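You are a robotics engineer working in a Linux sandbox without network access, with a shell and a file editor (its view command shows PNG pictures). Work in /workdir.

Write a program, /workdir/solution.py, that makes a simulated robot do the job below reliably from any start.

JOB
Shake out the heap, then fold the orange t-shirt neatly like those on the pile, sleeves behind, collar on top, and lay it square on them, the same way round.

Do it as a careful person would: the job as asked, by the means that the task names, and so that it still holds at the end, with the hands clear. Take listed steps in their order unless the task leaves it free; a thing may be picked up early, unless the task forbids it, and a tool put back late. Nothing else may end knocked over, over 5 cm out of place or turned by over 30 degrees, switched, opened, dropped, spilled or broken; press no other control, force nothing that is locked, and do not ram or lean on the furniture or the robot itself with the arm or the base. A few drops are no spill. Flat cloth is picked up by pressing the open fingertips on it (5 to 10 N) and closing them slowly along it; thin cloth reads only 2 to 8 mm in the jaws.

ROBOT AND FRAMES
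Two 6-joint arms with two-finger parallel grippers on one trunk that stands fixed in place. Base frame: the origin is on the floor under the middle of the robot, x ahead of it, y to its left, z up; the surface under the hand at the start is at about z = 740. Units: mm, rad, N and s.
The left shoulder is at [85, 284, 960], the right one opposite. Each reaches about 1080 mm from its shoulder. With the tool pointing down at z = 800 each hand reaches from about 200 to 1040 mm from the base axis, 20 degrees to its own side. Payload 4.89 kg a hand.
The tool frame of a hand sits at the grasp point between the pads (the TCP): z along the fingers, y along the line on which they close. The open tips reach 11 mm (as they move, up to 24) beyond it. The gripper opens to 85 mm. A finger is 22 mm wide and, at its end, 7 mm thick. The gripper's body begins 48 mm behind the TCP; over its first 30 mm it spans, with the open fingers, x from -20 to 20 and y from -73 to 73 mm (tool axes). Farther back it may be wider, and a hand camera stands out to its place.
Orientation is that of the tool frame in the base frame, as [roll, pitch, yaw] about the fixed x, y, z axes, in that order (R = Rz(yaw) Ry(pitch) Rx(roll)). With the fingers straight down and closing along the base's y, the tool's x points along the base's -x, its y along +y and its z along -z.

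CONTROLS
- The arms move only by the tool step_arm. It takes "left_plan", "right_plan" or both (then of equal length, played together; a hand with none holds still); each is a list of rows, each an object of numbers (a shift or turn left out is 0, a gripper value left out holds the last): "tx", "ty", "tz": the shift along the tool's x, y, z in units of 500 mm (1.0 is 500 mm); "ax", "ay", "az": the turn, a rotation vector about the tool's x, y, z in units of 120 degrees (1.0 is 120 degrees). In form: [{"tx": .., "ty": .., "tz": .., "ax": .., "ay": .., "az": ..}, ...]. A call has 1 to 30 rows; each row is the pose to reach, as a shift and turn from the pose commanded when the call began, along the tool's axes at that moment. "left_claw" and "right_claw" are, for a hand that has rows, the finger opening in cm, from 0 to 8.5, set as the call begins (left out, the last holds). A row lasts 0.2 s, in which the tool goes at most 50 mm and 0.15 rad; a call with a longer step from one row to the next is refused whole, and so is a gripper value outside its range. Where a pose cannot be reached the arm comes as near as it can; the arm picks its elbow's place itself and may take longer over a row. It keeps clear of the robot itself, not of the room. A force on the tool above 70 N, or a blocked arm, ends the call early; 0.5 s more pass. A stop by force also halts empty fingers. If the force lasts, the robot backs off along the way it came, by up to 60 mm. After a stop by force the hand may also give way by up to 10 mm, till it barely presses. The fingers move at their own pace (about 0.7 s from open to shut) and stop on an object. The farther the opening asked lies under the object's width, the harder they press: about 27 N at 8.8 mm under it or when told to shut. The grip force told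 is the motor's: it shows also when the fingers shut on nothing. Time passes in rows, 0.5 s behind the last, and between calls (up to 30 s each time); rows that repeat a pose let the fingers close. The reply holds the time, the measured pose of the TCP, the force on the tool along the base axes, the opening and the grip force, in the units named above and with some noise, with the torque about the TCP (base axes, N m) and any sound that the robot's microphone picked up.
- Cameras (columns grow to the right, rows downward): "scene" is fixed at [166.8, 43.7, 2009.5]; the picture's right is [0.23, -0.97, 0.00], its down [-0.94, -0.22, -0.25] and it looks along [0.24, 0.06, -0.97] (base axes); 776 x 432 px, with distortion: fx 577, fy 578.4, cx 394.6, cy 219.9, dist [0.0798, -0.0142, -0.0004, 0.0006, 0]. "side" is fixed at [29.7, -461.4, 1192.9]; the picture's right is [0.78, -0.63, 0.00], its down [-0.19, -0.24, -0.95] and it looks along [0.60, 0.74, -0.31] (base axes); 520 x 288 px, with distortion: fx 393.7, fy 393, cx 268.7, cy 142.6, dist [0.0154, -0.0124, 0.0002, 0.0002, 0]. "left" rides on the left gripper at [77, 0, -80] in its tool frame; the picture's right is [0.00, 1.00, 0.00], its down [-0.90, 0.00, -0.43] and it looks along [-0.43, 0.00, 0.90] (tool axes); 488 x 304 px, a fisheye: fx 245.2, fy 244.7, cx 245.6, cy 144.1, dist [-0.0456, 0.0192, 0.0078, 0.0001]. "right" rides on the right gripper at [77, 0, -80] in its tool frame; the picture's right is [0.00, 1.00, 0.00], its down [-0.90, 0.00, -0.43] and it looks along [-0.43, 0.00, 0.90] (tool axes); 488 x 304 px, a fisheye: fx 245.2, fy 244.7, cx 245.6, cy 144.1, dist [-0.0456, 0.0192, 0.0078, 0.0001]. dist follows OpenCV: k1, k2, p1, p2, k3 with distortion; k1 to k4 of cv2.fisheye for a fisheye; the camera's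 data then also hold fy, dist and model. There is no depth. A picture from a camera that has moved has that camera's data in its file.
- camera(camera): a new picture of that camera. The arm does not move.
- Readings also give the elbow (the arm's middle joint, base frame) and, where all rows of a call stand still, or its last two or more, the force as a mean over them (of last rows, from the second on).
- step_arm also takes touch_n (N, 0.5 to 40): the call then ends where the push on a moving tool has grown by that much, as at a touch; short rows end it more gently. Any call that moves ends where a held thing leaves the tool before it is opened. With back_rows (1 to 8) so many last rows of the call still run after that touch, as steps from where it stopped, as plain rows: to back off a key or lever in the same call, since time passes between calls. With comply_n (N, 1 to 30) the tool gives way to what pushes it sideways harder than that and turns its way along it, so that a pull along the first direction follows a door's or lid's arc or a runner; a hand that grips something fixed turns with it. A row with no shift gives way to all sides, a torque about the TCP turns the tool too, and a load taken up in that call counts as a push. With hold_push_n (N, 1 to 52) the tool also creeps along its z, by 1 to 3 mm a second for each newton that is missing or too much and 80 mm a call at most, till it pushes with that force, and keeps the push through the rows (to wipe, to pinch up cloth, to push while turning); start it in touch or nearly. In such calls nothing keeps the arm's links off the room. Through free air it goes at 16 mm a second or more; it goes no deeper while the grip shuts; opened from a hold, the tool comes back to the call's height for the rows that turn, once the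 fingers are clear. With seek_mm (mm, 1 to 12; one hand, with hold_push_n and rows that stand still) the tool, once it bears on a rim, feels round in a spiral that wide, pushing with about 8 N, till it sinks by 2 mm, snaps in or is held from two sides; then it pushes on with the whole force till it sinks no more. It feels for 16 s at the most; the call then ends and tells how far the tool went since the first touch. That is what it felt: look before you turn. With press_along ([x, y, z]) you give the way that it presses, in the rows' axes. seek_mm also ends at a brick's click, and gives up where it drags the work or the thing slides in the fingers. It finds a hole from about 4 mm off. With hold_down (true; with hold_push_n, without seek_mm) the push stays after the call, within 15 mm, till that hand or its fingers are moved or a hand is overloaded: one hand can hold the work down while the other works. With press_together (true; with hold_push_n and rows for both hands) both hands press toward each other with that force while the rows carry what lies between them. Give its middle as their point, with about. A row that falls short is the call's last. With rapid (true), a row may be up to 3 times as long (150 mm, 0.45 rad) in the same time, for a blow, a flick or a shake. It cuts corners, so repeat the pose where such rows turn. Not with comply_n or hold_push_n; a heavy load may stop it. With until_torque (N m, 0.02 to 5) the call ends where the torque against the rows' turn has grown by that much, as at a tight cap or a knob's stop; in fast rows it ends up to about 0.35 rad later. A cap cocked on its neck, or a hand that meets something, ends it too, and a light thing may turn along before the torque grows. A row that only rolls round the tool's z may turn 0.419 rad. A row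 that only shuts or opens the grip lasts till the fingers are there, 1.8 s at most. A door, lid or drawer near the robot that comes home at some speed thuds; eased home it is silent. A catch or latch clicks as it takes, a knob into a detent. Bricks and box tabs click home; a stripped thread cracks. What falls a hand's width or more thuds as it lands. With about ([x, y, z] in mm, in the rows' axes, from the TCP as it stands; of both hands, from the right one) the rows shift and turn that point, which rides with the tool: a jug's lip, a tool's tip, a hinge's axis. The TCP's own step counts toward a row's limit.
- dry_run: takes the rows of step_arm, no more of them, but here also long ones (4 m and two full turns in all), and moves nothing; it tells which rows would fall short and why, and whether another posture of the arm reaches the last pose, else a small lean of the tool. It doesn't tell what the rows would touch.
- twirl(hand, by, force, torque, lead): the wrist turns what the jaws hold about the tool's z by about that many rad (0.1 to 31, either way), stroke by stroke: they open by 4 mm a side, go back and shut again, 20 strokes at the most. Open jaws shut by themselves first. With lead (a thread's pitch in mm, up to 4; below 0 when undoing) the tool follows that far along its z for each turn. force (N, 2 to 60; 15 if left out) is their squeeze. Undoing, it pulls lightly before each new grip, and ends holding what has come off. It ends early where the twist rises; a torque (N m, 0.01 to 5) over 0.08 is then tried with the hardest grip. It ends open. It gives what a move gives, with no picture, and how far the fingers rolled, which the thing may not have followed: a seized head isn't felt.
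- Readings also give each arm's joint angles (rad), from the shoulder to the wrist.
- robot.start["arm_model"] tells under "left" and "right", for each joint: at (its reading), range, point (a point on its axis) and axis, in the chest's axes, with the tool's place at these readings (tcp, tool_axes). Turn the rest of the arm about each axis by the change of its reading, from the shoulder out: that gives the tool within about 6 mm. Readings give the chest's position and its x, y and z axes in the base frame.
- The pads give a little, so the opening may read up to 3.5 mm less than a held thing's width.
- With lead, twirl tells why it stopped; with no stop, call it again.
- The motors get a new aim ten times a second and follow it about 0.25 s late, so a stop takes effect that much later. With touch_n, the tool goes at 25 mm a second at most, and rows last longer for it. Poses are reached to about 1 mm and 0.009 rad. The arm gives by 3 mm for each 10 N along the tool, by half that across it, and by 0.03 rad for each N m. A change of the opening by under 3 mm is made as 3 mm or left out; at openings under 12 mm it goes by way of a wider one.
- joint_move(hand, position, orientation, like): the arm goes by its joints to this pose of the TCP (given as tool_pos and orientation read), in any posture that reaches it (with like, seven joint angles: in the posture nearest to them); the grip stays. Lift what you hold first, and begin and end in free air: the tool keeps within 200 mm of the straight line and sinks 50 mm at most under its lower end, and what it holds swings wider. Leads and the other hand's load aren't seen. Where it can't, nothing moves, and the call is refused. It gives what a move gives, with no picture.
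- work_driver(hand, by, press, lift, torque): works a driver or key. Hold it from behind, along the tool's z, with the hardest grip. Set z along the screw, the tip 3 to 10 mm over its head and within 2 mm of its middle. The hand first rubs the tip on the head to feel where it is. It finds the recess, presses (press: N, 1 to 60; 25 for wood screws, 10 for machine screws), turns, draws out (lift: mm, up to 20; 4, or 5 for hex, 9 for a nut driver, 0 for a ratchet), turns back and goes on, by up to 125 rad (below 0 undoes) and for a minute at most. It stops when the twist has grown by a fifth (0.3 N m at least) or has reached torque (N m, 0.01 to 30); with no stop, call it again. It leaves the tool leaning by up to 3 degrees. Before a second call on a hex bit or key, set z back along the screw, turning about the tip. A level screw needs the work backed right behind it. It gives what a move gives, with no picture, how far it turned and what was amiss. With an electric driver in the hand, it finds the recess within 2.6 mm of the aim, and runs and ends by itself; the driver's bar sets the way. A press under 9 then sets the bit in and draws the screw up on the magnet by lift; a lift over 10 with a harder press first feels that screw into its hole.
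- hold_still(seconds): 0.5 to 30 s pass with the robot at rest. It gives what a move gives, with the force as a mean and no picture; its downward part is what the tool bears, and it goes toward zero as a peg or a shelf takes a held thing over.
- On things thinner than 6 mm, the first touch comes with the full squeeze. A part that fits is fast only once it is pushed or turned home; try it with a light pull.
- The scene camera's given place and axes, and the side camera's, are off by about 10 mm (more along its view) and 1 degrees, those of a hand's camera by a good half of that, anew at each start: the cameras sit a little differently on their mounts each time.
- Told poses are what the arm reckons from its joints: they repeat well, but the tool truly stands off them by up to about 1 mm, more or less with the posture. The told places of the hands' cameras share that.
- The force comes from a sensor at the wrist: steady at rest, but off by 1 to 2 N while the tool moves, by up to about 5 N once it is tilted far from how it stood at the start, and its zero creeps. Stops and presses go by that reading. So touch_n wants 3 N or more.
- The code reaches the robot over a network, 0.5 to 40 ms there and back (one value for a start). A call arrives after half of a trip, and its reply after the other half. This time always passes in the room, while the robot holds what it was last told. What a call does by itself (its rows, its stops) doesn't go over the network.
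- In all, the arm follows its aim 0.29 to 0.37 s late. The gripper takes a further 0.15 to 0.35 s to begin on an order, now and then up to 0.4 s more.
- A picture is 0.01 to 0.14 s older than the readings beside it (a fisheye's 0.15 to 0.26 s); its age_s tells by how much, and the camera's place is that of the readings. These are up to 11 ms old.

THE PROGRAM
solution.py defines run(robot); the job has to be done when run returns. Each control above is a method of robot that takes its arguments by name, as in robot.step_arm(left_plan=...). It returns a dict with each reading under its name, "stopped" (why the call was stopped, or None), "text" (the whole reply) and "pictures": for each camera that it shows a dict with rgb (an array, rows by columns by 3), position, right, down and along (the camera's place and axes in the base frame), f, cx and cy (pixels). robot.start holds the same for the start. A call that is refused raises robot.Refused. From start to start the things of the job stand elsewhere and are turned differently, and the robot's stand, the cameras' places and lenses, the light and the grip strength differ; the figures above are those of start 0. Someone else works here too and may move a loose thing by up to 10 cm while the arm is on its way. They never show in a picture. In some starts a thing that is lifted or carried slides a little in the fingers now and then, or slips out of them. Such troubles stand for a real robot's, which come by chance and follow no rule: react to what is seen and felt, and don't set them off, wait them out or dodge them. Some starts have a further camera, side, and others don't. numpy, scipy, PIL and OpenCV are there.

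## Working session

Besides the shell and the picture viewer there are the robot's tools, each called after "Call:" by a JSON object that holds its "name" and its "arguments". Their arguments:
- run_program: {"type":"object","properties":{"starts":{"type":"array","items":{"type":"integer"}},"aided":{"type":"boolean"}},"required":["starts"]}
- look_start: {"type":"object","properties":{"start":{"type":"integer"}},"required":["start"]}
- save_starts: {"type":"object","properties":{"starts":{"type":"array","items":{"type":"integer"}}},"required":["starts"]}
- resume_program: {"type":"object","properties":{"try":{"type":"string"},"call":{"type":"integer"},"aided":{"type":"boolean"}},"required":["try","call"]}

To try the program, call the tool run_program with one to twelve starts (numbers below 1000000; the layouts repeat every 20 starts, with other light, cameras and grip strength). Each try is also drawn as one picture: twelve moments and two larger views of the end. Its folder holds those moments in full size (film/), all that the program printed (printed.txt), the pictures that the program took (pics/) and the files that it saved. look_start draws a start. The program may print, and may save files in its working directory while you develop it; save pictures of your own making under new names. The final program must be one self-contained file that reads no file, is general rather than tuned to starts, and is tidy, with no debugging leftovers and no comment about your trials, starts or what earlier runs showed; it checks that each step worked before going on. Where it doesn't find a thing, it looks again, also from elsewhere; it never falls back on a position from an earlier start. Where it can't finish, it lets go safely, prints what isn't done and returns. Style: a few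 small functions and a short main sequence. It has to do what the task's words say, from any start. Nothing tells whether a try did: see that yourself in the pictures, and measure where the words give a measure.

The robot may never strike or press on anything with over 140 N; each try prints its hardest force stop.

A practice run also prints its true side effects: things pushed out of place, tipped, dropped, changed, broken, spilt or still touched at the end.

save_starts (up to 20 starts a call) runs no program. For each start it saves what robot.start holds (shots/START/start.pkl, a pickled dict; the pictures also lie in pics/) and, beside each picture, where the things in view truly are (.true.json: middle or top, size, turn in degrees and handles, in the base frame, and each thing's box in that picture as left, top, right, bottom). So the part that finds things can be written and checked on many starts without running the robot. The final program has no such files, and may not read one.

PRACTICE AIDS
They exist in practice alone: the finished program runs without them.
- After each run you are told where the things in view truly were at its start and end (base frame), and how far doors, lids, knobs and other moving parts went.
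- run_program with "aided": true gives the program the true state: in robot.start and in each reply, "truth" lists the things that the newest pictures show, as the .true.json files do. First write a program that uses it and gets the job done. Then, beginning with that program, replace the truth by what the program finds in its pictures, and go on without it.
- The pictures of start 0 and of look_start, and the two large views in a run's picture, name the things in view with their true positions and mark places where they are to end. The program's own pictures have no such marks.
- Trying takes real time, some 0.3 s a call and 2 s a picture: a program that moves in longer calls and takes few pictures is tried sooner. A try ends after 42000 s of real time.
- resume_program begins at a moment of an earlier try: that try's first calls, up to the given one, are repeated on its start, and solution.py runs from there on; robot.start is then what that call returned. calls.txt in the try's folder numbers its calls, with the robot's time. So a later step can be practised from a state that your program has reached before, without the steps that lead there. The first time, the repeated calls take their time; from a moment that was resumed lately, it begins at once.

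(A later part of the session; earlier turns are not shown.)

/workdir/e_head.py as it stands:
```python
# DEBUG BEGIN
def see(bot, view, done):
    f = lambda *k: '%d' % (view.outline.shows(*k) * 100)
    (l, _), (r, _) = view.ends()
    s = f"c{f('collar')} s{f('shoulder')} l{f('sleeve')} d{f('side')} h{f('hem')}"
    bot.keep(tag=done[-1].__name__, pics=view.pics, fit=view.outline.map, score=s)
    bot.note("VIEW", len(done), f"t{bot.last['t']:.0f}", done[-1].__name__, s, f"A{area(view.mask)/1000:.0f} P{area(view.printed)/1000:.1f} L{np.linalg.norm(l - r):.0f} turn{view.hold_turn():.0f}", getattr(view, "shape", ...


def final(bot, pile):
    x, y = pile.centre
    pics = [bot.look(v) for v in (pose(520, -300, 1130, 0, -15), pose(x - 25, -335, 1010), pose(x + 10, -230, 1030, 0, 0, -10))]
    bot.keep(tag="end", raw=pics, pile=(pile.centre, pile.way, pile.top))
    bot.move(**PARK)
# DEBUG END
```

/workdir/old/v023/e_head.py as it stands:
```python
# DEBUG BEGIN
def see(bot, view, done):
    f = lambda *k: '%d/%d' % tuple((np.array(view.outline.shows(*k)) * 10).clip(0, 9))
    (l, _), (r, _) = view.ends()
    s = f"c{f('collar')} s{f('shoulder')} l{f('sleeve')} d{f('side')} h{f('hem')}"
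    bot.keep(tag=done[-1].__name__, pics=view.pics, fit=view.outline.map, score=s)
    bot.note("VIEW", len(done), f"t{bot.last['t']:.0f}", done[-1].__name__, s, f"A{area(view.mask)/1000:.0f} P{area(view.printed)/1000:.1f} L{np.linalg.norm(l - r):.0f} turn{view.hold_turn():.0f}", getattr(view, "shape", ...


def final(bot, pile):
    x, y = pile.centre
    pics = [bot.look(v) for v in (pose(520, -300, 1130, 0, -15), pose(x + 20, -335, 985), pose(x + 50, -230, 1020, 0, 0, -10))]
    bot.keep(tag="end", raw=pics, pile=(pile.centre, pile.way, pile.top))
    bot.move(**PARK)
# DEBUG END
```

View /workdir/view/a.png

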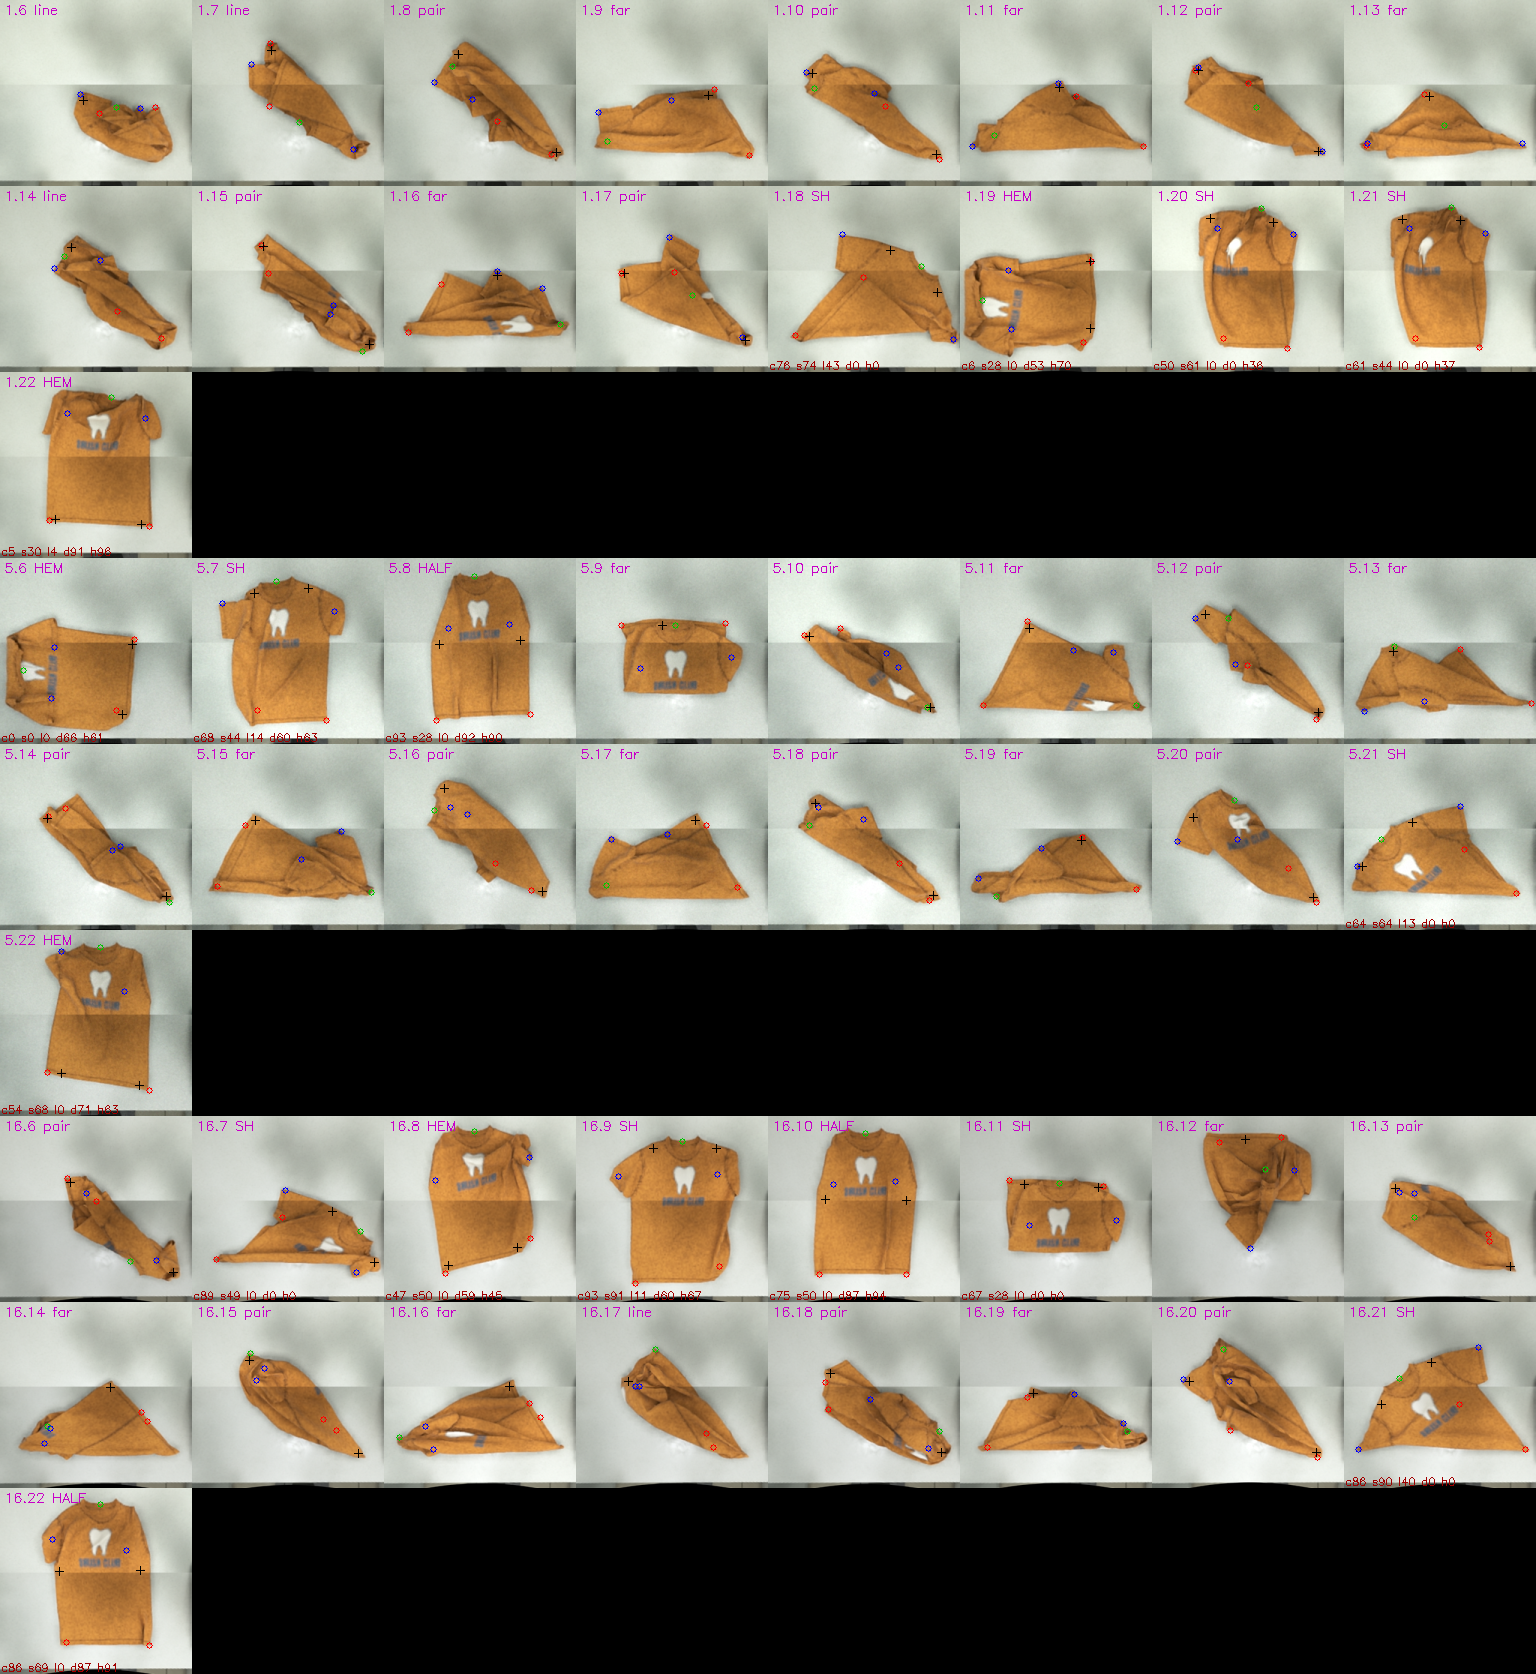

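```bash
cd /workdir && ls && wc -l lib.py vis.py act.py e_head.py main.py && cat lib.py
```

```text
act.py
both.sh
build.sh
dry.py
e_head.py
ends.py
endv.py
geo.py
kin.py
lg.sh
lib.py
main.py
old
pics
r_z.py
raw.py
rep.sh
runs
sheet.py
shots
show.py
solution.py
start0
stereo.py
t_cal.py
t_dry.py
t_dry2.py
t_fit.py
t_fit2.py
t_fit3.py
t_pile.py
t_view.py
view
vis.py
  155 lib.py
  176 vis.py
  391 act.py
   15 e_head.py
   63 main.py
  800 total
"""Shakes out a t-shirt, folds it in half, and makes both side folds while laying it on the pile."""
import time  # DEBUG
from contextlib import suppress
from itertools import takewhile

import cv2
import numpy as np
from scipy import ndimage
from scipy.optimize import least_squares
from scipy.spatial import cKDTree
from scipy.spatial.transform import Rotation as Rot

HANDS = ("left", "right")
SIDE = {"left": 1, "right": -1}
DOWN = np.diag([-1.0, 1.0, -1.0])
TABLE = 740.0


class Setback(Exception):
    """A step did not work."""


class NotInView(Setback):
    """The cloth that was looked for is not in the picture."""


# ---------------------------------------------------------------- geometry

def turned(angle):
    c, s = np.cos(np.radians(angle)), np.sin(np.radians(angle))
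    return np.array([[c, -s], [s, c]])


def heading(way):
    return np.degrees(np.arctan2(way[..., 1], way[..., 0]))


def unit(way):
    return way / (np.linalg.norm(way, axis=-1, keepdims=True) + 1e-9)


def left_of(way):
    return np.array([-way[1], way[0]])


def nearest_turn(angle, to, period):
    return to + (angle - to + period / 2) % period - period / 2


def pose(x, y, z, yaw=0.0, lean=0.0, roll=0.0):
    """Fingers down; yaw turns the hand, then lean tips the fingers forward and roll to the left (degrees)."""
    return np.array([x, y, z, yaw, lean, roll], float)


def axes_of(p):
    return Rot.from_euler("zyx", [p[3], -p[4], p[5]], degrees=True).as_matrix() @ DOWN


def tool(yaw=0.0, lean=0.0, roll=0.0):  # DEBUG
    return axes_of(pose(0, 0, 0, yaw, lean, roll))  # DEBUG


# ---------------------------------------------------------------- the robot

class Bot:
    def __init__(self, robot):
        self.robot, self.last = robot, robot.start
        self.mount = np.zeros(6)
        self.t0 = time.time()  # DEBUG

    def at(self, hand):
        turn = Rot.from_euler("xyz", self.last[hand + "_orientation"]) * Rot.from_matrix(DOWN)
        yaw, lean, roll = turn.as_euler("zyx", degrees=True)
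        return pose(*self.last[hand + "_tool_pos"], nearest_turn(yaw, -45 * SIDE[hand], 360), -lean, roll)

    def holds(self, hand, least=1.0):
        return least <= self.last[hand + "_grip_width"] < 20

    def play(self, paths, claw=None, **options):
        """paths: for each hand that moves, one pose a row."""
        for first in range(0, len(next(iter(paths.values()))), 30):
            args = dict(options)
            for hand, path in paths.items():
                start = self.at(hand)
                back = axes_of(start).T
                rows = [(*back @ (p[:3] - start[:3]) / 500, *Rot.from_matrix(back @ axes_of(p)).as_rotvec(degrees=True) / 120)
                        for p in path[first:first + 30]]
                args[hand + "_plan"] = [dict(zip(("tx", "ty", "tz", "ax", "ay", "az"), map(float, row))) for row in rows]
                if claw is not None:
                    args[hand + "_claw"] = claw / 10
            try:
                self.last = self.robot.step_arm(**args)
            except self.robot.Refused as refusal:
                raise Setback(f"a move was refused ({refusal})")
            self.log(f"step {len(rows)} {claw} {options}")  # DEBUG
            if self.last["stopped"]:
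                break

    def move(self, step=110.0, claw=None, wait=0, touch_n=None, **goals):
        """goals: for each hand a pose or a list of poses; the hands pass theirs together, step mm a row at most."""
        corners = np.stack([np.vstack([self.at(hand), goal]) for hand, goal in goals.items()], axis=1)
        rows = []
        for a, b in zip(corners, corners[1:]):
            need = max(np.linalg.norm((b - a)[:, :3], axis=1).max() / step, np.abs(b - a)[:, 3:].sum(1).max() / 22)
            rows += list(np.linspace(a, b, int(need) + 2)[1:])
        rows += rows[-1:] * wait
        self.play(dict(zip(goals, np.swapaxes(rows, 0, 1))), claw, **({"touch_n": touch_n} if touch_n else {"rapid": True}))
        if not touch_n and any(np.linalg.norm((self.at(hand) - goal)[:3]) > 20 for hand, goal in zip(goals, rows[-1])):
            self.note("SHORT", np.round(rows[-1]).tolist(), self.last["text"].replace("\n", " ")[-500:])  # DEBUG
            raise Setback(self.last["stopped"] or "an arm stopped short")

    def hold(self, hands, rows=1, claw=None, **options):
        self.play({hand: [self.at(hand)] * rows for hand in hands}, claw, **options)

    def look(self, place):
        """A picture that the right hand's camera takes from that pose."""
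        self.move(wait=1, claw=85, left=PARK["left"], right=place)
        reply = self.robot.camera(camera="right")
        self.last = {**self.last, **reply}  # DEBUG
        self.log("camera")  # DEBUG
        return remount(reply["pictures"]["right"], self.mount)

    # DEBUG BEGIN
    def snap(self, cam):
        try:
            return self.robot.camera(camera=cam)["pictures"][cam]
        except self.robot.Refused:
            return self.snap("scene")

    def log(self, what):
        r = self.last
        s = f"[{time.time()-self.t0:6.1f}s t={r['t']:.1f}] {what} {(r['stopped'] or '')[:90]}"
        for h in HANDS:
            s += f" | {h[0]} {np.round(self.at(h)).astype(int).tolist()} F{np.round(r[h+'_ft_force'],1).tolist()} w{r[h+'_grip_width']}"
        t = self.truth()
        if t:
            s += f"\n       C{np.array(t['own_corners']).astype(int).tolist()} N{np.array(t['neck']).astype(int).tolist()} open {t['lies_open']} top {t['top_z']}"
        self.note(s)

    def truth(self):
        for t in self.last.get("truth", []) or []:
            if t.get("name") == "orange t-shirt":
                return t

    def note(self, *s):
        with open("log.txt", "a") as f:
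            print(*s, file=f)

    def keep(self, **kw):
        import pickle
        kw.update(truth=self.truth(), things=self.last.get("truth"), t=self.last["t"], mount=self.mount)
        with open("ev.pkl", "ab") as f:
            pickle.dump(kw, f)
    # DEBUG END
```

```bash
cd /workdir && cat vis.py
```

```text
# ---------------------------------------------------------------- seeing

CELL = 2.0
GRID = np.stack(np.meshgrid(940 - CELL * np.arange(360), 590 - CELL * np.arange(590), indexing="ij"), -1)


def cell(places):
    return (GRID[0, 0] - np.asarray(places, float)) / CELL


def sample(image, places):
    return ndimage.map_coordinates(image, np.moveaxis(cell(places), -1, 0), order=1, cval=-1)


def area(mask):
    return mask.sum() * CELL ** 2


def camera_axes(pic):
    return np.array([pic["right"], pic["down"], pic["along"]], float).T


def remount(pic, error):
    """The picture with its camera shifted (mm) and turned (rad) on its mount."""
    axes = camera_axes(pic)
    right, down, along = (axes @ Rot.from_rotvec(error[3:]).as_matrix()).T
    return {**pic, "position": pic["position"] + axes @ error[:3], "right": right, "down": down, "along": along}


def project(pic, points):
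    """Pixels of base-frame points in a fisheye picture."""
    x, y, z = np.moveaxis((points - np.asarray(pic["position"])) @ camera_axes(pic), -1, 0)
    r = np.hypot(x, y) + 1e-9
    t = np.minimum(np.arctan2(r, z), 1.4)
    g = t * (1 + sum(k * t ** (2 * i + 2) for i, k in enumerate(pic["dist"]))) / r
    return np.stack([x * g * pic["f"] + pic["cx"], y * g * pic["fy"] + pic["cy"]], -1)


def from_above(pic, z):
    """The picture redrawn on the grid, for things at height z."""
    uv = project(pic, np.dstack([GRID, np.full(GRID.shape[:2], z)])).astype(np.float32)
    return cv2.remap(np.ascontiguousarray(pic["rgb"]), uv, None, cv2.INTER_CUBIC).astype(np.float32)


def orange(rgb):
    r, g, b = np.moveaxis(cv2.GaussianBlur(rgb, (0, 0), 0.7), -1, 0)
    return (r - b > 0.36 * r + 4) & (r > 1.12 * g)


def largest(mask):
    labels, n = ndimage.label(mask)
    return labels == 1 + np.argmax(np.bincount(labels.ravel())[1:]) if n else mask


def rim(mask):
    """Points round the mask's edge and the outward normals there."""
    ring = max(cv2.findContours(mask.astype(np.uint8), cv2.RETR_EXTERNAL, cv2.CHAIN_APPROX_NONE)[0], key=len)[:, 0]
    points = ndimage.gaussian_filter1d(GRID[ring[:, 1], ring[:, 0]], 1.5, axis=0, mode="wrap")
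    normals = unit(np.roll(points, -3, 0) - np.roll(points, 3, 0))[:, ::-1] * (1, -1)
    normals *= np.sign(np.sum(normals * (points - points.mean(0))))
    return points + normals * CELL / 2, normals


def square_to(normals, way):
    """Of the four directions that the edges with these normals mostly face, the one nearest to way."""
    angle = np.angle(np.exp(4j * np.radians(heading(normals))).sum(), deg=True) / 4
    return turned(nearest_turn(angle, heading(way), 90))[:, 0]


class Patch:
    """The largest piece of orange cloth within a region. The print on it is a white emblem with lettering below:
    emblem is the middle of the white part, and up the way from the lettering to it. Either is None if it does not show."""

    def __init__(self, rgb, region=True):
        cloth = orange(rgb) & region
        self.mask = ndimage.binary_fill_holes(ndimage.binary_closing(largest(cloth), iterations=3))
        if area(self.mask) < 18000:
            raise NotInView("no shirt is in view")
        self.points = GRID[self.mask]
        self.edge, self.outward = rim(self.mask)
        self.depth = np.where(self.mask, ndimage.distance_transform_edt(self.mask) - 0.5, -0.5) * CELL
        self.printed = (self.depth > 4) & ~cloth
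        white = largest(self.printed & (rgb[..., 2] > 0.9 * np.median(rgb[self.mask, 0])))
        lettering = self.printed & ~ndimage.binary_dilation(white, iterations=4)
        self.emblem = GRID[white].mean(0) if area(white) > 2500 else None
        self.up = unit(self.emblem - np.median(GRID[lettering], 0)) if area(white) > 2500 and area(lettering) > 1700 else None
        self.areas = area(white), area(lettering)  # DEBUG

    def covers(self, places):
        return sample(self.depth, places) > 0

    def extent(self, start, way):
        """How far the cloth goes on from start."""
        return np.argmin(self.covers(start + np.arange(500)[:, None] * way))


def mount_error(sightings):
    """How the hand's camera sits on its mount, from pictures of one fixed point; also gives that point."""
    pixels = [project(pic, p) for pic, p in sightings]
    spread = np.array([4, 4, 4, 0.008, 0.008, 0.008])

    def misfit(v):
        off = [(project(remount(pic, v[:6] * spread), v[6:]) - uv) / 0.4 for (pic, _), uv in zip(sightings, pixels)]
        return np.concatenate(off + [v[:6]])

    best = least_squares(misfit, np.append(np.zeros(6), sightings[0][1]), loss="soft_l1").x
    return best[:6] * spread, best[6:]


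# The flat shirt in its own axes: u across from the middle, v down from the top of the collar.
HALF_OUTLINE = (("collar", 0, 13), ("collar", 30, 10), ("shoulder", 55, -2), ("shoulder", 68, 8), ("sleeve", 150, 39), ("sleeve", 273, 112),
                ("sleeve", 222, 208), ("armpit", 172, 200), ("side", 172, 255), ("hem", 172, 481), ("", 0, 481))
EMBLEM = np.array([0.0, 137.0])


def sample_outline():
    points, normals, parts = [], [], []
    for (part, *a), (_, *b) in zip(HALF_OUTLINE, HALF_OUTLINE[1:]):
        edge = np.subtract(b, a)
        count = max(1, round(np.linalg.norm(edge) / 9))
        for share in (np.arange(count) + 0.5) / count:
            for side in (1, -1):
                points.append((a + share * edge) * (side, 1))
                normals.append(-left_of(unit(edge)) * (side, 1))
                parts.append(part + "+-"[side < 0])
    return np.array(points), np.array(normals), np.array(parts)


class Outline:
    """The flat shirt's outline fitted to the edge of the cloth."""
    points, normals, parts = sample_outline()

    def __init__(self, patch):
        self.edge, self.outward, self.emblem = patch.edge, patch.outward, patch.emblem
        self.tree = cKDTree(np.hstack([self.edge, 25 * self.outward]))
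        if self.emblem is None:
            anchors = np.flatnonzero(abs(self.points[:, 1] - 285) > 175)[::5]
            pairs = [(heading(n) - heading(self.normals[k]), self.points[k], p) for p, n in zip(self.edge[::7], self.outward[::7]) for k in anchors]
        else:
            angles = np.arange(0, 360, 4) if patch.up is None else heading(patch.up) + 90 + np.arange(-30, 31, 3)
            pairs = [(angle, EMBLEM, self.emblem) for angle in angles]
        guesses = np.array([np.vstack([turned(angle).T, p - turned(angle) @ own]) for angle, own, p in pairs])
        weight = np.where(self.points[:, 1] < 210, 1.0, 0.5)
        best = np.argsort(-self.agreement(guesses, 20)[0] @ weight)[:20]
        fits = np.array([self.refine(guess) for guess in guesses[best]])
        self.map = fits[np.argmax(self.agreement(fits, 10)[0] @ weight)]
        self.agrees = self.agreement(self.map, 13)[0]

    def agreement(self, maps, within):
        at = self.points @ maps[..., :2, :] + maps[..., 2:, :]
        gap, nearest = self.tree.query(np.concatenate([at, 25 * self.normals @ maps[..., :2, :]], -1), distance_upper_bound=3 * within)
        return np.exp(-np.minimum(gap / within, 3) ** 2), np.minimum(nearest, len(self.edge) - 1)

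    def refine(self, guess):
        """Closest-point fit of a turn, a shift and a little strain."""
        rows = np.column_stack([self.points, np.ones(len(self.points))])
        for within in (25, 25, 20, 20, 15, 15, 12, 12):
            weight, nearest = self.agreement(guess, within)
            u, _, vt = np.linalg.svd(guess[:2])
            n = self.outward[nearest]
            lhs = [(rows[:, :, None] * n[:, None, :]).reshape(-1, 6) * weight[:, None], np.diag([300, 300, 300, 300, 0.1, 0.1])]
            rhs = [np.sum(n * self.edge[nearest], 1) * weight, 300 * (u @ vt).ravel(), 0.1 * guess[2]]
            if self.emblem is not None:
                lhs.append(2 * np.kron([*EMBLEM, 1], np.eye(2)))
                rhs.append(2 * self.emblem)
            guess = np.linalg.lstsq(np.vstack(lhs), np.concatenate(rhs), rcond=None)[0].reshape(3, 2)
        return guess

    def shows(self, *parts):
        """How well these parts agree, from 0 to 1, on the shirt's worse side."""
        return min(self.agrees[np.isin(self.parts, [part + side for part in parts])].mean() for side in "+-")

    def place(self, u, v):
        return np.array([u, v, 1.0]) @ self.map
```

```bash
cd /workdir && cat act.py
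```

```text
# ---------------------------------------------------------------- looking round

PARK = {"left": pose(480, 360, 1200), "right": pose(480, -300, 1150)}
OVER_PILE = (pose(520, -300, 1130, 0, -15), pose(580, -260, 1120), pose(440, -200, 1200, 0, -10))
MIDDLE = 90.0


class Pile:
    """The folded shirts: the middle, size and height of the top one, and the way its collar points."""

    def __init__(self, top):
        self.top, self.laid_on = top, False

    def find(self, bot):
        for place in OVER_PILE:
            with suppress(Setback):
                pic = bot.look(place)
                patch = Patch(from_above(pic, self.top), GRID[..., 1] < -120)
                if patch.emblem is None or np.ptp(patch.edge, axis=0).max() > 300:
                    continue
                self.way = square_to(patch.outward, patch.points.mean(0) - GRID[patch.printed].mean(0))
                self.axes = turned(heading(self.way))
                low, high = np.percentile(patch.edge @ self.axes, (5, 95), axis=0)
                self.centre, self.size = self.axes @ (low + high) / 2, high - low
                bot.keep(tag="pile", pile=pic)  # DEBUG
                bot.note("PILE", np.round(self.centre), round(heading(self.way), 1), np.round(self.size), round(self.top))  # DEBUG
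                return self
        raise Setback("the pile is not in view")

    def own(self, places):
        """Places as (towards the collar, to the left) from the pile's middle."""
        return (places - self.centre) @ self.axes

    def beyond(self, places):
        return (abs(self.own(places)) - self.size / 2).max(-1)


def survey(bot):
    """Finds the pile, and from pictures of its print how high it is and how the hand's camera sits on its mount."""
    top = TABLE + 66
    x, y = Pile(top).find(bot).centre
    sightings = []
    for place in (pose(-40, 40, 175), pose(0, 0, 205, 70), pose(50, 75, 285, 140), pose(90, 155, 275, 70), pose(0, 0, 225), pose(0, 85, 215, -80),
                  pose(100, 100, 385, -80, 0, 15), pose(-70, 220, 225, -30, 10), pose(0, 425, 325, 0, -12)):
        with suppress(Setback):
            pic = bot.look(place + pose(np.clip(x, 450, 500), max(y, -335), top))
            emblem = Patch(from_above(pic, top), np.linalg.norm(GRID - (x, y), axis=-1) < 120).emblem
            if emblem is not None:
                sightings.append((pic, np.append(emblem, top)))
    if len(sightings) < 5:
        raise Setback("the pile's print was seen too seldom")
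    bot.mount, emblem = mount_error(sightings)
    bot.note("CAL", len(sightings), np.round(bot.mount, 5).tolist(), np.round(emblem))  # DEBUG
    return Pile(emblem[2]).find(bot)


class View(Patch):
    """The cloth on the bench beside the pile, from above."""

    def __init__(self, pics, pile):
        self.pics = pics  # DEBUG
        near, far = (from_above(pic, TABLE + 5) for pic in pics)
        super().__init__(np.where(GRID[..., :1] < 570, near, far), (pile.own(GRID)[..., 1] > 0) & (pile.beyond(GRID) > 22))
        self.pile = pile
        self.outline = Outline(self)
        self.front_up = area(self.printed) > 1200
        x, y = self.points.T
        self.reachable = self.points[(x > 275) & (y < 390) & (np.hypot(x - 85, y - 284) < 800)]
        if not len(self.reachable):
            raise Setback("the shirt is out of reach")

    def tip(self, direction):
        """Where to pinch the cloth's farthest corner in that direction, and the way that corner points."""
        points = self.reachable
        reach = points @ direction
        end = points[reach > reach.max() - 3].mean(0)
        way = unit(end - points[np.linalg.norm(points - end, axis=1) < 45].mean(0))
        return end - 20 * way, way

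    def ends(self):
        """The two corners that lie farthest apart, the left one first."""
        ways = turned(np.arange(30, 150, 3))[:, 0].T
        way = ways[np.argmax(np.ptp(self.edge @ ways.T, axis=0))]
        return self.tip(way), self.tip(-way)

    def grip(self, target, way):
        """The place by the target, on an edge that faces that way, where both fingertips find cloth as they close along the edge."""
        along, across = np.mgrid[-70:2, -40:41].reshape(2, -1, 1)
        spots = target + along * way + across * left_of(way)
        depth = np.minimum(*(sample(self.depth, spots + s * left_of(way)) for s in (17, -17)))
        return spots[np.argmin((4 * along ** 2 + across ** 2)[:, 0] + 1e4 * np.maximum(7 - depth, 0))]

    def hold_turn(self):
        """The turn of the line between the hands at which the left hand is on the shirt's own right side."""
        return nearest_turn(heading(self.outline.map[0]) - (90 if self.front_up else 270), 0, 360)

    def halved(self):
        """If the shirt lies folded in half with nothing on its front: the middle of the crease, the way to the collar, and the length."""
        if self.emblem is None:
            return None
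        up = square_to(self.outward[self.edge[:, 0] < self.emblem[0] - 70], np.array([1, 0]))
        spots = [self.emblem + u * left_of(up) for u in (100, 0, -100)]
        below, above = (np.array([self.extent(spot, way) for spot in spots]) for way in (-up, up))
        flanks = np.array([[self.extent(self.emblem + v * up, s * left_of(up)) for v in (-70, -30, 0, 25, 50)] for s in (1, -1)])
        self.shape = (round(heading(up)), below.tolist(), above.tolist(), flanks[:, 0].tolist(), flanks.max(1).tolist())  # DEBUG
        sleeves_off_front = flanks[:, 0].min() > 150 and flanks.max(1).min() > 185
        if abs(heading(up)) < 15 and np.all(abs(below - 105) < 18) and np.all(abs(above - 134) < 19) and sleeves_off_front:
            return self.emblem - below.mean() * up, up, below.mean() + max(above.mean(), EMBLEM[1])


def view_bench(bot, pile):
    """None if no cloth is found there, even on a second look."""
    for roll in (0, 25):
        with suppress(NotInView):
            return View([bot.look(pose(470, MIDDLE, 1130, 0, -12, roll)), bot.look(pose(640, MIDDLE, 1100, 0, 0, roll))], pile)


def lies_neatly(bot, pile):
    """Whether nothing sticks out over the pile's edges, and the shirt lies square with its print in the middle."""
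    patch = Patch(from_above(bot.look(OVER_PILE[0]), pile.top + 20))
    if patch.emblem is None:
        return False
    along, across = pile.own(patch.emblem)
    askew = heading(square_to(patch.outward, pile.way) @ pile.axes)
    bot.note("NEAT", np.round([pile.beyond(patch.edge).max(), along, across, askew, *patch.areas]).tolist(), np.round([pile.own(patch.edge).max(0) - pile.size / 2, -pile.own(patch.edge).min(0) - pile.size / 2]).tolist())  # DEBUG
    return pile.beyond(patch.edge).max() < 22 and abs(along + 16) < 20 and abs(across) < 18 and abs(askew) < 6


# ---------------------------------------------------------------- handling cloth

PINCH = TABLE + 27


def shifted(p, z=0.0, back=0.0):
    """The pose z mm higher and back mm back along the fingers."""
    return p + np.append((0, 0, z) - back * axes_of(p)[:, 2], (0, 0, 0))


def raised(bot, hands, z):
    return {hand: shifted(bot.at(hand), z - bot.at(hand)[2]) for hand in hands}


def abreast(x, y, z, span, turn=0.0, lean=0.0, roll=0.0, twist=0.0):
    """Poses of both hands, span mm apart round (x, y), on a line turned from the robot's y; twist turns their cameras outwards."""
    half = turned(turn) @ (0, span / 2)
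    return {hand: pose(x + s * half[0], y + s * half[1], z, turn - s * twist, lean, roll) for hand, s in SIDE.items()}


def through(*stages):
    return {hand: [stage[hand] for stage in stages] for hand in stages[0]}


def apart(bot):
    return np.linalg.norm((bot.at("left") - bot.at("right"))[:3])


def check_grip(bot, hands):
    if not all(map(bot.holds, hands)):
        raise Setback("the cloth slipped from the fingers")


def carry(bot, **options):
    bot.move(**options)
    check_grip(bot, [hand for hand in HANDS if hand in options])


def press_and_close(bot, hands, force):
    bot.hold(hands, 2, hold_push_n=force)
    bot.hold(hands, 1, claw=0, hold_push_n=force)


def pinch(bot, opening, force=6, least=1.8, **spots):
    """Presses the open fingertips on the cloth and closes them along it, on least mm or more. The nearer hand goes in first."""
    bot.keep(tag="pinch", at={h: (v[:2], v[3]) for h, v in spots.items()})  # DEBUG
    bot.move(right=PARK["right"])
    for hand, spot in sorted(spots.items(), key=lambda item: item[1][0]):
        aside = np.concatenate([[max(spot[0], 400), 0.7 * PARK[hand][1]], shifted(spot, 180)[2:]])
        bot.move(claw=opening, **{hand: [aside, shifted(spot, 85), shifted(spot, 45)]})
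    bot.move(step=25, **spots)
    press_and_close(bot, spots, force)
    if not all(bot.holds(hand, least) for hand in spots):
        let_go(bot, list(spots), opening)
        raise Setback("the fingers caught too little cloth")


def let_go(bot, hands, opening=30):
    """Opens the fingers and draws them out. Where one arm reaches over the other, it leaves first."""
    bot.hold(hands, 1, claw=opening)
    with suppress(Setback):
        bot.move(**{hand: shifted(bot.at(hand), back=70) for hand in hands})
    if len(hands) == 2 and abs(bot.at("left") - bot.at("right"))[0] > 120:
        near, far = sorted(HANDS, key=lambda hand: bot.at(hand)[0])
        bot.move(**{far: [shifted(bot.at(far), 90), pose(620, PARK[far][1], 1100)]})
        bot.move(**{near: [pose(420, 0.7 * PARK[near][1], max(930, bot.at(near)[2])), PARK[near]]})


def shake(bot, hands):
    bot.play({hand: [shifted(bot.at(hand), z) for z in (-90, -90, 20, 20, -90, -90, 20, 20, 0)] for hand in hands}, rapid=True)
    check_grip(bot, hands)


def stretch(bot, most):
    """Draws the hands apart until the cloth between them is taut, by most mm at most. Gives their distance."""
    way = np.append(unit((bot.at("left") - bot.at("right"))[:3]), (0, 0, 0))
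    before = apart(bot)  # DEBUG
    carry(bot, step=20, touch_n=3, **{hand: bot.at(hand) + SIDE[hand] * way * most / 2 for hand in HANDS})
    bot.note("stretched", round(before), round(apart(bot)))  # DEBUG
    return apart(bot)


def put_down(bot):
    """Frees the hands: whatever they hold, one of them lifts it clear and lays it on the middle of the bench."""
    holding = [hand for hand in HANDS if bot.holds(hand)][-1:]
    for hand in HANDS:
        if hand not in holding:
            with suppress(Setback):
                bot.hold([hand], 1, claw=40)
                bot.move(**{hand: [shifted(bot.at(hand), max(0, 950 - bot.at(hand)[2])), PARK[hand]]})
    for hand in holding:
        x, y = np.clip(bot.at(hand)[:2], (400, -330), (560, 330))
        with suppress(Setback):
            bot.move(step=70, **{hand: [pose(x, y, max(bot.at(hand)[2], 1050 if y * SIDE[hand] < 0 else 1300), 0, 15), pose(480, MIDDLE, 1250, 0, 20, -25 * SIDE[hand])]})
        with suppress(Setback):
            bot.move(step=70, **{hand: pose(520, MIDDLE, TABLE + 100)})
        with suppress(Setback):
            let_go(bot, [hand], 50)


# ---------------------------------------------------------------- shaking out

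def across(hand, way, about):
    """Yaw at which the fingers close square to way."""
    return nearest_turn(heading(way), np.clip(about, *sorted((-85 * SIDE[hand], 20 * SIDE[hand]))), 180)


def shake_and_trail(bot):
    """The left hand shakes the cloth and trails it over the bench, so that its lowest corner ends at the far left."""
    carry(bot, **through(raised(bot, ["left"], 950), {"left": pose(640, 340, 1410, -90, 45)}))
    shake(bot, ["left"])
    carry(bot, step=70, left=[pose(690, 360, 1350, -95, 40), pose(510, 95, 1125, -105, 20), pose(345, -135, PINCH + 8, -120)])
    let_go(bot, ["left"])


def lift_heap(bot, view):
    """Closes the fingers on the top of the heap, lower each time until they hold."""
    x, y = view.reachable.mean(0)
    bot.move(right=PARK["right"])
    bot.move(claw=35, left=[pose(x, y, TABLE + 250, -90), pose(x, y, TABLE + 130, -90)])
    for height in (66, 48, 32):
        bot.move(step=25, claw=35, wait=2, left=pose(x, y, TABLE + height, -90))
        bot.hold(["left"], 1, claw=0)
        if bot.holds("left", 1.8):
            return shake_and_trail(bot)
    raise Setback("the fingers missed the heap")


def hang_by(bot, spot, way):
    pinch(bot, 30, left=pose(*spot, PINCH, across("left", way, -90)))
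    shake_and_trail(bot)


def hang_by_left_end(bot, view):
    hang_by(bot, *view.ends()[0])


def hang_by_far_corner(bot, view):
    hang_by(bot, *view.tip(np.array([1.0, 0.0])))


def spread_by_ends(bot, view):
    """Takes both ends, draws the cloth taut between them, shakes it and lays it towards the robot."""
    (left, left_way), (right, right_way) = view.ends()
    turn = heading(left - right) - 90
    pinch(bot, 35, left=pose(*left, PINCH, across("left", left_way, turn - 90)), right=pose(*right, PINCH, across("right", right_way, turn + 90)))
    span = min(apart(bot) - 10, 535)
    carry(bot, **through(raised(bot, HANDS, 900), abreast(600, MIDDLE, 1250, span, lean=25, twist=90)))
    span = stretch(bot, 560 - span) - 15
    carry(bot, **abreast(600, MIDDLE, 1250, span, lean=25, twist=90))
    shake(bot, HANDS)
    carry(bot, step=70, **through(abreast(760, MIDDLE, 1150, span, lean=35, twist=90), abreast(370, MIDDLE, PINCH + 7, span, twist=90)))
    let_go(bot, HANDS)


def hang_by_edge(bot, view, u, v):
    """Pinches the edge at v, u to both sides of the middle, and shakes the shirt out. Gives the span, and whether it hangs the right way round."""
    outline, turn = view.outline, view.hold_turn()
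    right_way_round = abs(turn) < 112
    turn = turn if right_way_round else nearest_turn(turn, 0, 180)
    way = unit(outline.map[1]) * np.sign(v - EMBLEM[1])
    left, right = sorted((view.grip(outline.place(s, v), way) for s in (u, -u)), key=lambda spot: -spot @ turned(turn)[:, 1])
    pinch(bot, 28, left=pose(*left, PINCH, turn), right=pose(*right, PINCH, turn))
    span = apart(bot)
    midway = ((left + right) / 2 + (520, MIDDLE)) / 2
    carry(bot, **through(raised(bot, HANDS, 880), abreast(*midway, 1000, span, 0.67 * turn), abreast(520, MIDDLE, 1150, span, 0.33 * turn, 10), abreast(520, MIDDLE, 1340, span, lean=20)))
    span = stretch(bot, 60) - 6
    carry(bot, **abreast(520, MIDDLE, 1340, span, lean=20))
    shake(bot, HANDS)
    return span, right_way_round


def lay_sideways(bot, span):
    """A quarter turn, after which the hands can take the shirt the other way round."""
    carry(bot, step=70, wait=4, **through(abreast(480, 0, 1320, span, -45, 15, -15), abreast(470, -130, 1290, span, -90, 15, -30)))
    carry(bot, step=60, **through(abreast(470, -115, 1235, span, -90, 15, -30), abreast(480, 360, PINCH + 8, span, -90, 0, 15)))


def lay_by_shoulders(bot, view):
    span, right_way_round = hang_by_edge(bot, view, 125, 30)
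    if right_way_round:
        carry(bot, step=60, **through(abreast(275, MIDDLE, 1260, span), abreast(275, MIDDLE, 1200, span), abreast(775, MIDDLE, PINCH + 5, span, lean=-10)))
    else:
        lay_sideways(bot, span)
    let_go(bot, HANDS)


def lay_by_hem(bot, view):
    span, right_way_round = hang_by_edge(bot, view, 145, 481)
    if right_way_round:
        carry(bot, step=60, **through(abreast(690, MIDDLE, 1300, span, lean=40), abreast(820, MIDDLE, 1225, span, lean=48), abreast(315, MIDDLE, PINCH + 5, span, lean=5)))
    else:
        lay_sideways(bot, span)
    let_go(bot, HANDS)


# ---------------------------------------------------------------- folding

def fold_in_half(bot, view):
    """Lifts the shirt by its middle line, so that both halves hang, and lays them down with the collar half on top."""
    turn = view.hold_turn()
    up = turned(turn)[:, 0]
    middle = view.emblem - up * ((view.extent(view.emblem, -up) - EMBLEM[1]) / 2 - 2)
    pinch(bot, 34, 7, **abreast(*middle, PINCH, 270, turn, twist=90))

    def stage(x, lift, lean, pull=15):
        return abreast(x, MIDDLE, PINCH + lift, 270 + pull, 0, lean, twist=90)

    carry(bot, step=60, wait=3, **through(raised(bot, HANDS, 860), stage(725, 300, 15)))
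    carry(bot, step=45, **through(stage(715, 245, 20), stage(425, 25, 22, 10), stage(400, 8, 22, 4)))
    let_go(bot, HANDS, 24)


def fold_onto_pile(bot, view):
    """Hangs the halved shirt by its left fold line and lays it on the pile, to the right and back again: both flanks end behind."""
    crease, up, length = view.halved()
    pat(bot, [crease + 10 * up + u * left_of(up) for u in (-65, -115)], TABLE, heading(up))
    pile = view.pile.find(bot)
    middle = crease + up * length / 2
    along = {"left": length / 2 - 40, "right": 16 - length / 2}
    pinch(bot, 45, 8, 4.5, **{hand: pose(*(middle + along[hand] * up + 103 * left_of(up)), PINCH + 4, heading(up), -12 * SIDE[hand]) for hand in HANDS})
    lean = (pile.centre[0] - 490) / 4

    def stage(centre, way, lean, across, z, rolls, pull=10, skew=0):
        return {hand: pose(*(centre + (along[hand] + s * pull / 2) * way + (across + s * skew) * left_of(way)), z, heading(way), lean + 23 * (s < 0), roll)
                for (hand, s), roll in zip(SIDE.items(), rolls)}

    def over_pile(across, lift, *shape):
        return stage(pile.centre, pile.way, lean, across, pile.top + 22 + lift, *shape)

    carry(bot, step=60, **through(stage(middle, up, -12, -50, 950, (-10, -10)), stage(middle, up, -5, -130, 1200, (-20, -5))))
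    carry(bot, step=35, wait=2, **through(over_pile(80, 381, (-30, -5)), over_pile(-28, 286, (-40, -15), 10, 8), over_pile(-112, 210, (-45, -20), 10, 5)))
    carry(bot, step=35, **through(over_pile(-42, 160, (-40, -20)), over_pile(26, 90, (-30, -20)), over_pile(88, 26, (-25, -20), 5), over_pile(101, 18, (-25, -20), 2)))
    let_go(bot, HANDS, 32)
    pile.laid_on = True
    bot.keep(tag="laid", raw=[bot.look(OVER_PILE[0])])  # DEBUG
    pat(bot, pile.centre + np.array([(-85, 80), (0, 82), (70, 82), (70, -82), (0, -82), (-75, -70)]) @ pile.axes.T, pile.top, heading(pile.way) + 90, -20)


def pat(bot, spots, level, yaw, roll=0.0):
    """Flattens folds that lie on that level with the right hand's open fingertips."""
    for spot in spots:
        bot.move(step=60, claw=40, right=[shifted(bot.at("right"), max(0, level + 90 - bot.at("right")[2])), pose(*spot, level + 90, yaw, 0, roll), pose(*spot, level + 48, yaw, 0, roll)])
        bot.move(step=20, touch_n=7, right=pose(*spot, level + 18, yaw, 0, roll))
        bot.hold(["right"], 1)
    bot.move(right=shifted(bot.at("right"), 150))


def clear_pile(bot, pile):
    """Takes a shirt that lies badly off the pile again, by a part that hangs over or else by its middle."""
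    pile.laid_on = False
    patch = Patch(from_above(bot.look(OVER_PILE[0]), TABLE + 20))
    beside = GRID[(patch.depth > 15) & (pile.beyond(GRID) > 55) & (GRID[..., 0] > 275) & (GRID[..., 1] > -500)]
    for x, y in [*beside[len(beside) // 2:][:1], pile.centre]:
        spot = pose(x, y, PINCH, 90, 0, np.clip((y + 270) / 5, -40, 0))
        bot.move(claw=40, right=shifted(spot, 130))
        bot.move(step=25, touch_n=4, right=spot)
        press_and_close(bot, ["right"], 6)
        if bot.holds("right"):
            return put_down(bot)
        let_go(bot, ["right"])
    raise Setback("no loose shirt was found on the pile")
```

```bash
cd /workdir && cat e_head.py main.py; cat build.sh; cat sheet.py
```

```text
# DEBUG BEGIN
def see(bot, view, done):
    f = lambda *k: '%d' % (view.outline.shows(*k) * 100)
    (l, _), (r, _) = view.ends()
    s = f"c{f('collar')} s{f('shoulder')} l{f('sleeve')} d{f('side')} h{f('hem')}"
    bot.keep(tag=done[-1].__name__, pics=view.pics, fit=view.outline.map, score=s)
    bot.note("VIEW", len(done), f"t{bot.last['t']:.0f}", done[-1].__name__, s, f"A{area(view.mask)/1000:.0f} P{area(view.printed)/1000:.1f} L{np.linalg.norm(l - r):.0f} turn{view.hold_turn():.0f}", getattr(view, "shape", ""))


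def final(bot, pile):
    x, y = pile.centre
    pics = [bot.look(v) for v in (pose(520, -300, 1130, 0, -15), pose(x - 25, -335, 1010), pose(x + 10, -230, 1030, 0, 0, -10))]
    bot.keep(tag="end", raw=pics, pile=(pile.centre, pile.way, pile.top))
    bot.move(**PARK)
# DEBUG END

# ---------------------------------------------------------------- the job

MOST_STEPS = 22


def next_step(view, done):
    """What to do with the cloth as it lies. A step that has been tried three times of late gives way to a more basic one."""
    shows, size, recent = view.outline.shows, area(view.mask), done[-7:]
    lays = recent.count(lay_by_hem) + recent.count(lay_by_shoulders)
    flat = min(shows("collar"), shows("side"), shows("hem")) > 0.8 - 0.06 * lays
    facing_up = view.emblem is not None and abs(view.hold_turn()) < 35
    hem_free = size > 85000 and shows("hem") > 0.45
    top_free = size > 75000 and shows("collar") > 0.45 and shows("collar", "shoulder") > 0.4
    for step, fits in ((fold_onto_pile, view.halved()), (fold_in_half, flat and facing_up), (lay_by_hem, hem_free and done[-1:] != [lay_by_hem]),
                       (lay_by_shoulders, top_free), (lay_by_hem, hem_free)):
        if fits and recent.count(step) < 3:
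            return step
    (left, _), (right, _) = view.ends()
    length = np.linalg.norm(left - right)
    hangs = len(list(takewhile(lambda step: step in (hang_by_left_end, hang_by_far_corner), reversed(done))))
    if length < 280 and lift_heap not in done[-2:]:
        return lift_heap
    if hangs and length > 480 - 25 * hangs:
        return spread_by_ends
    return hang_by_left_end if hangs or done[-1:] == [lift_heap] else hang_by_far_corner


def work(bot):
    """Looks, takes one step and looks again. Gives what is left undone, if anything."""
    pile, done = None, []
    for count in range(MOST_STEPS):
        try:
            bot.pile = pile = pile or survey(bot)  # DEBUG
            pile = pile or survey(bot)
            view = view_bench(bot, pile)
            if view:
                done.append(next_step(view, done))
                see(bot, view, done)  # DEBUG
                done[-1](bot, view)
            elif pile.laid_on and lies_neatly(bot, pile):
                return None
            elif pile.laid_on and count > MOST_STEPS - 15:
                return "the shirt is folded and on the pile, but does not lie neatly"
            elif done[-3:] == [clear_pile] * 3:
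                return "the shirt cannot be found"
            else:
                done.append(clear_pile)
                bot.note("CLEAR")  # DEBUG
                clear_pile(bot, pile)
        except Setback as setback:
            bot.note("SETBACK", setback)  # DEBUG
            put_down(bot)
    return "the shirt does not lie folded on the pile"


def run(robot):
    bot = Bot(robot)
    undone = work(bot)
    final(bot, bot.pile)  # DEBUG
    with suppress(Setback):
        bot.move(**PARK)
    print(f"Not done: {undone}." if undone else "Done: the shirt lies folded on the pile.")
cd /workdir && cat lib.py vis.py act.py e_head.py ${1:-main.py} > solution.py && python -c "import ast;ast.parse(open('solution.py').read())"
"""views of a batch: sheet.py RUN scale cols starts [first] [last]"""
from show import *
run,sc,n=sys.argv[1],float(sys.argv[2]),int(sys.argv[3]); only=sys.argv[4].split(',') if len(sys.argv)>4 and sys.argv[4]!='all' else None
a=int(sys.argv[5]) if len(sys.argv)>5 else 0; b=int(sys.argv[6]) if len(sys.argv)>6 else 99
N={'lift_heap':'heap','hang_by_left_end':'line','hang_by_far_corner':'far','spread_by_ends':'pair','lay_by_shoulders':'SH','lay_by_hem':'HEM','fold_in_half':'HALF','fold_onto_pile':'Z'}
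ims=[]
for d in dirs(run):
    s=d.split('start')[1]
    if only and s not in only: continue
    row=[]
    for k,e in list(enumerate(shots(d)))[a:b]:
        im=top(e,label=f"{s}.{k+1} {N.get(e['tag'],e['tag'])}",scale=sc,crop=(45,355,85,405))
        if 'score' in e and (N.get(e['tag'],'a')[0].isupper() or sc>.7): cv2.putText(im,e['score'],(1,im.shape[0]-3),0,.36,(160,0,0),1)
        row.append(im)
    ims+=row+([np.zeros_like(row[0])]*(-len(row)%n) if len(row)>2 else [])
save('view/a.png',tile(ims,n))
```

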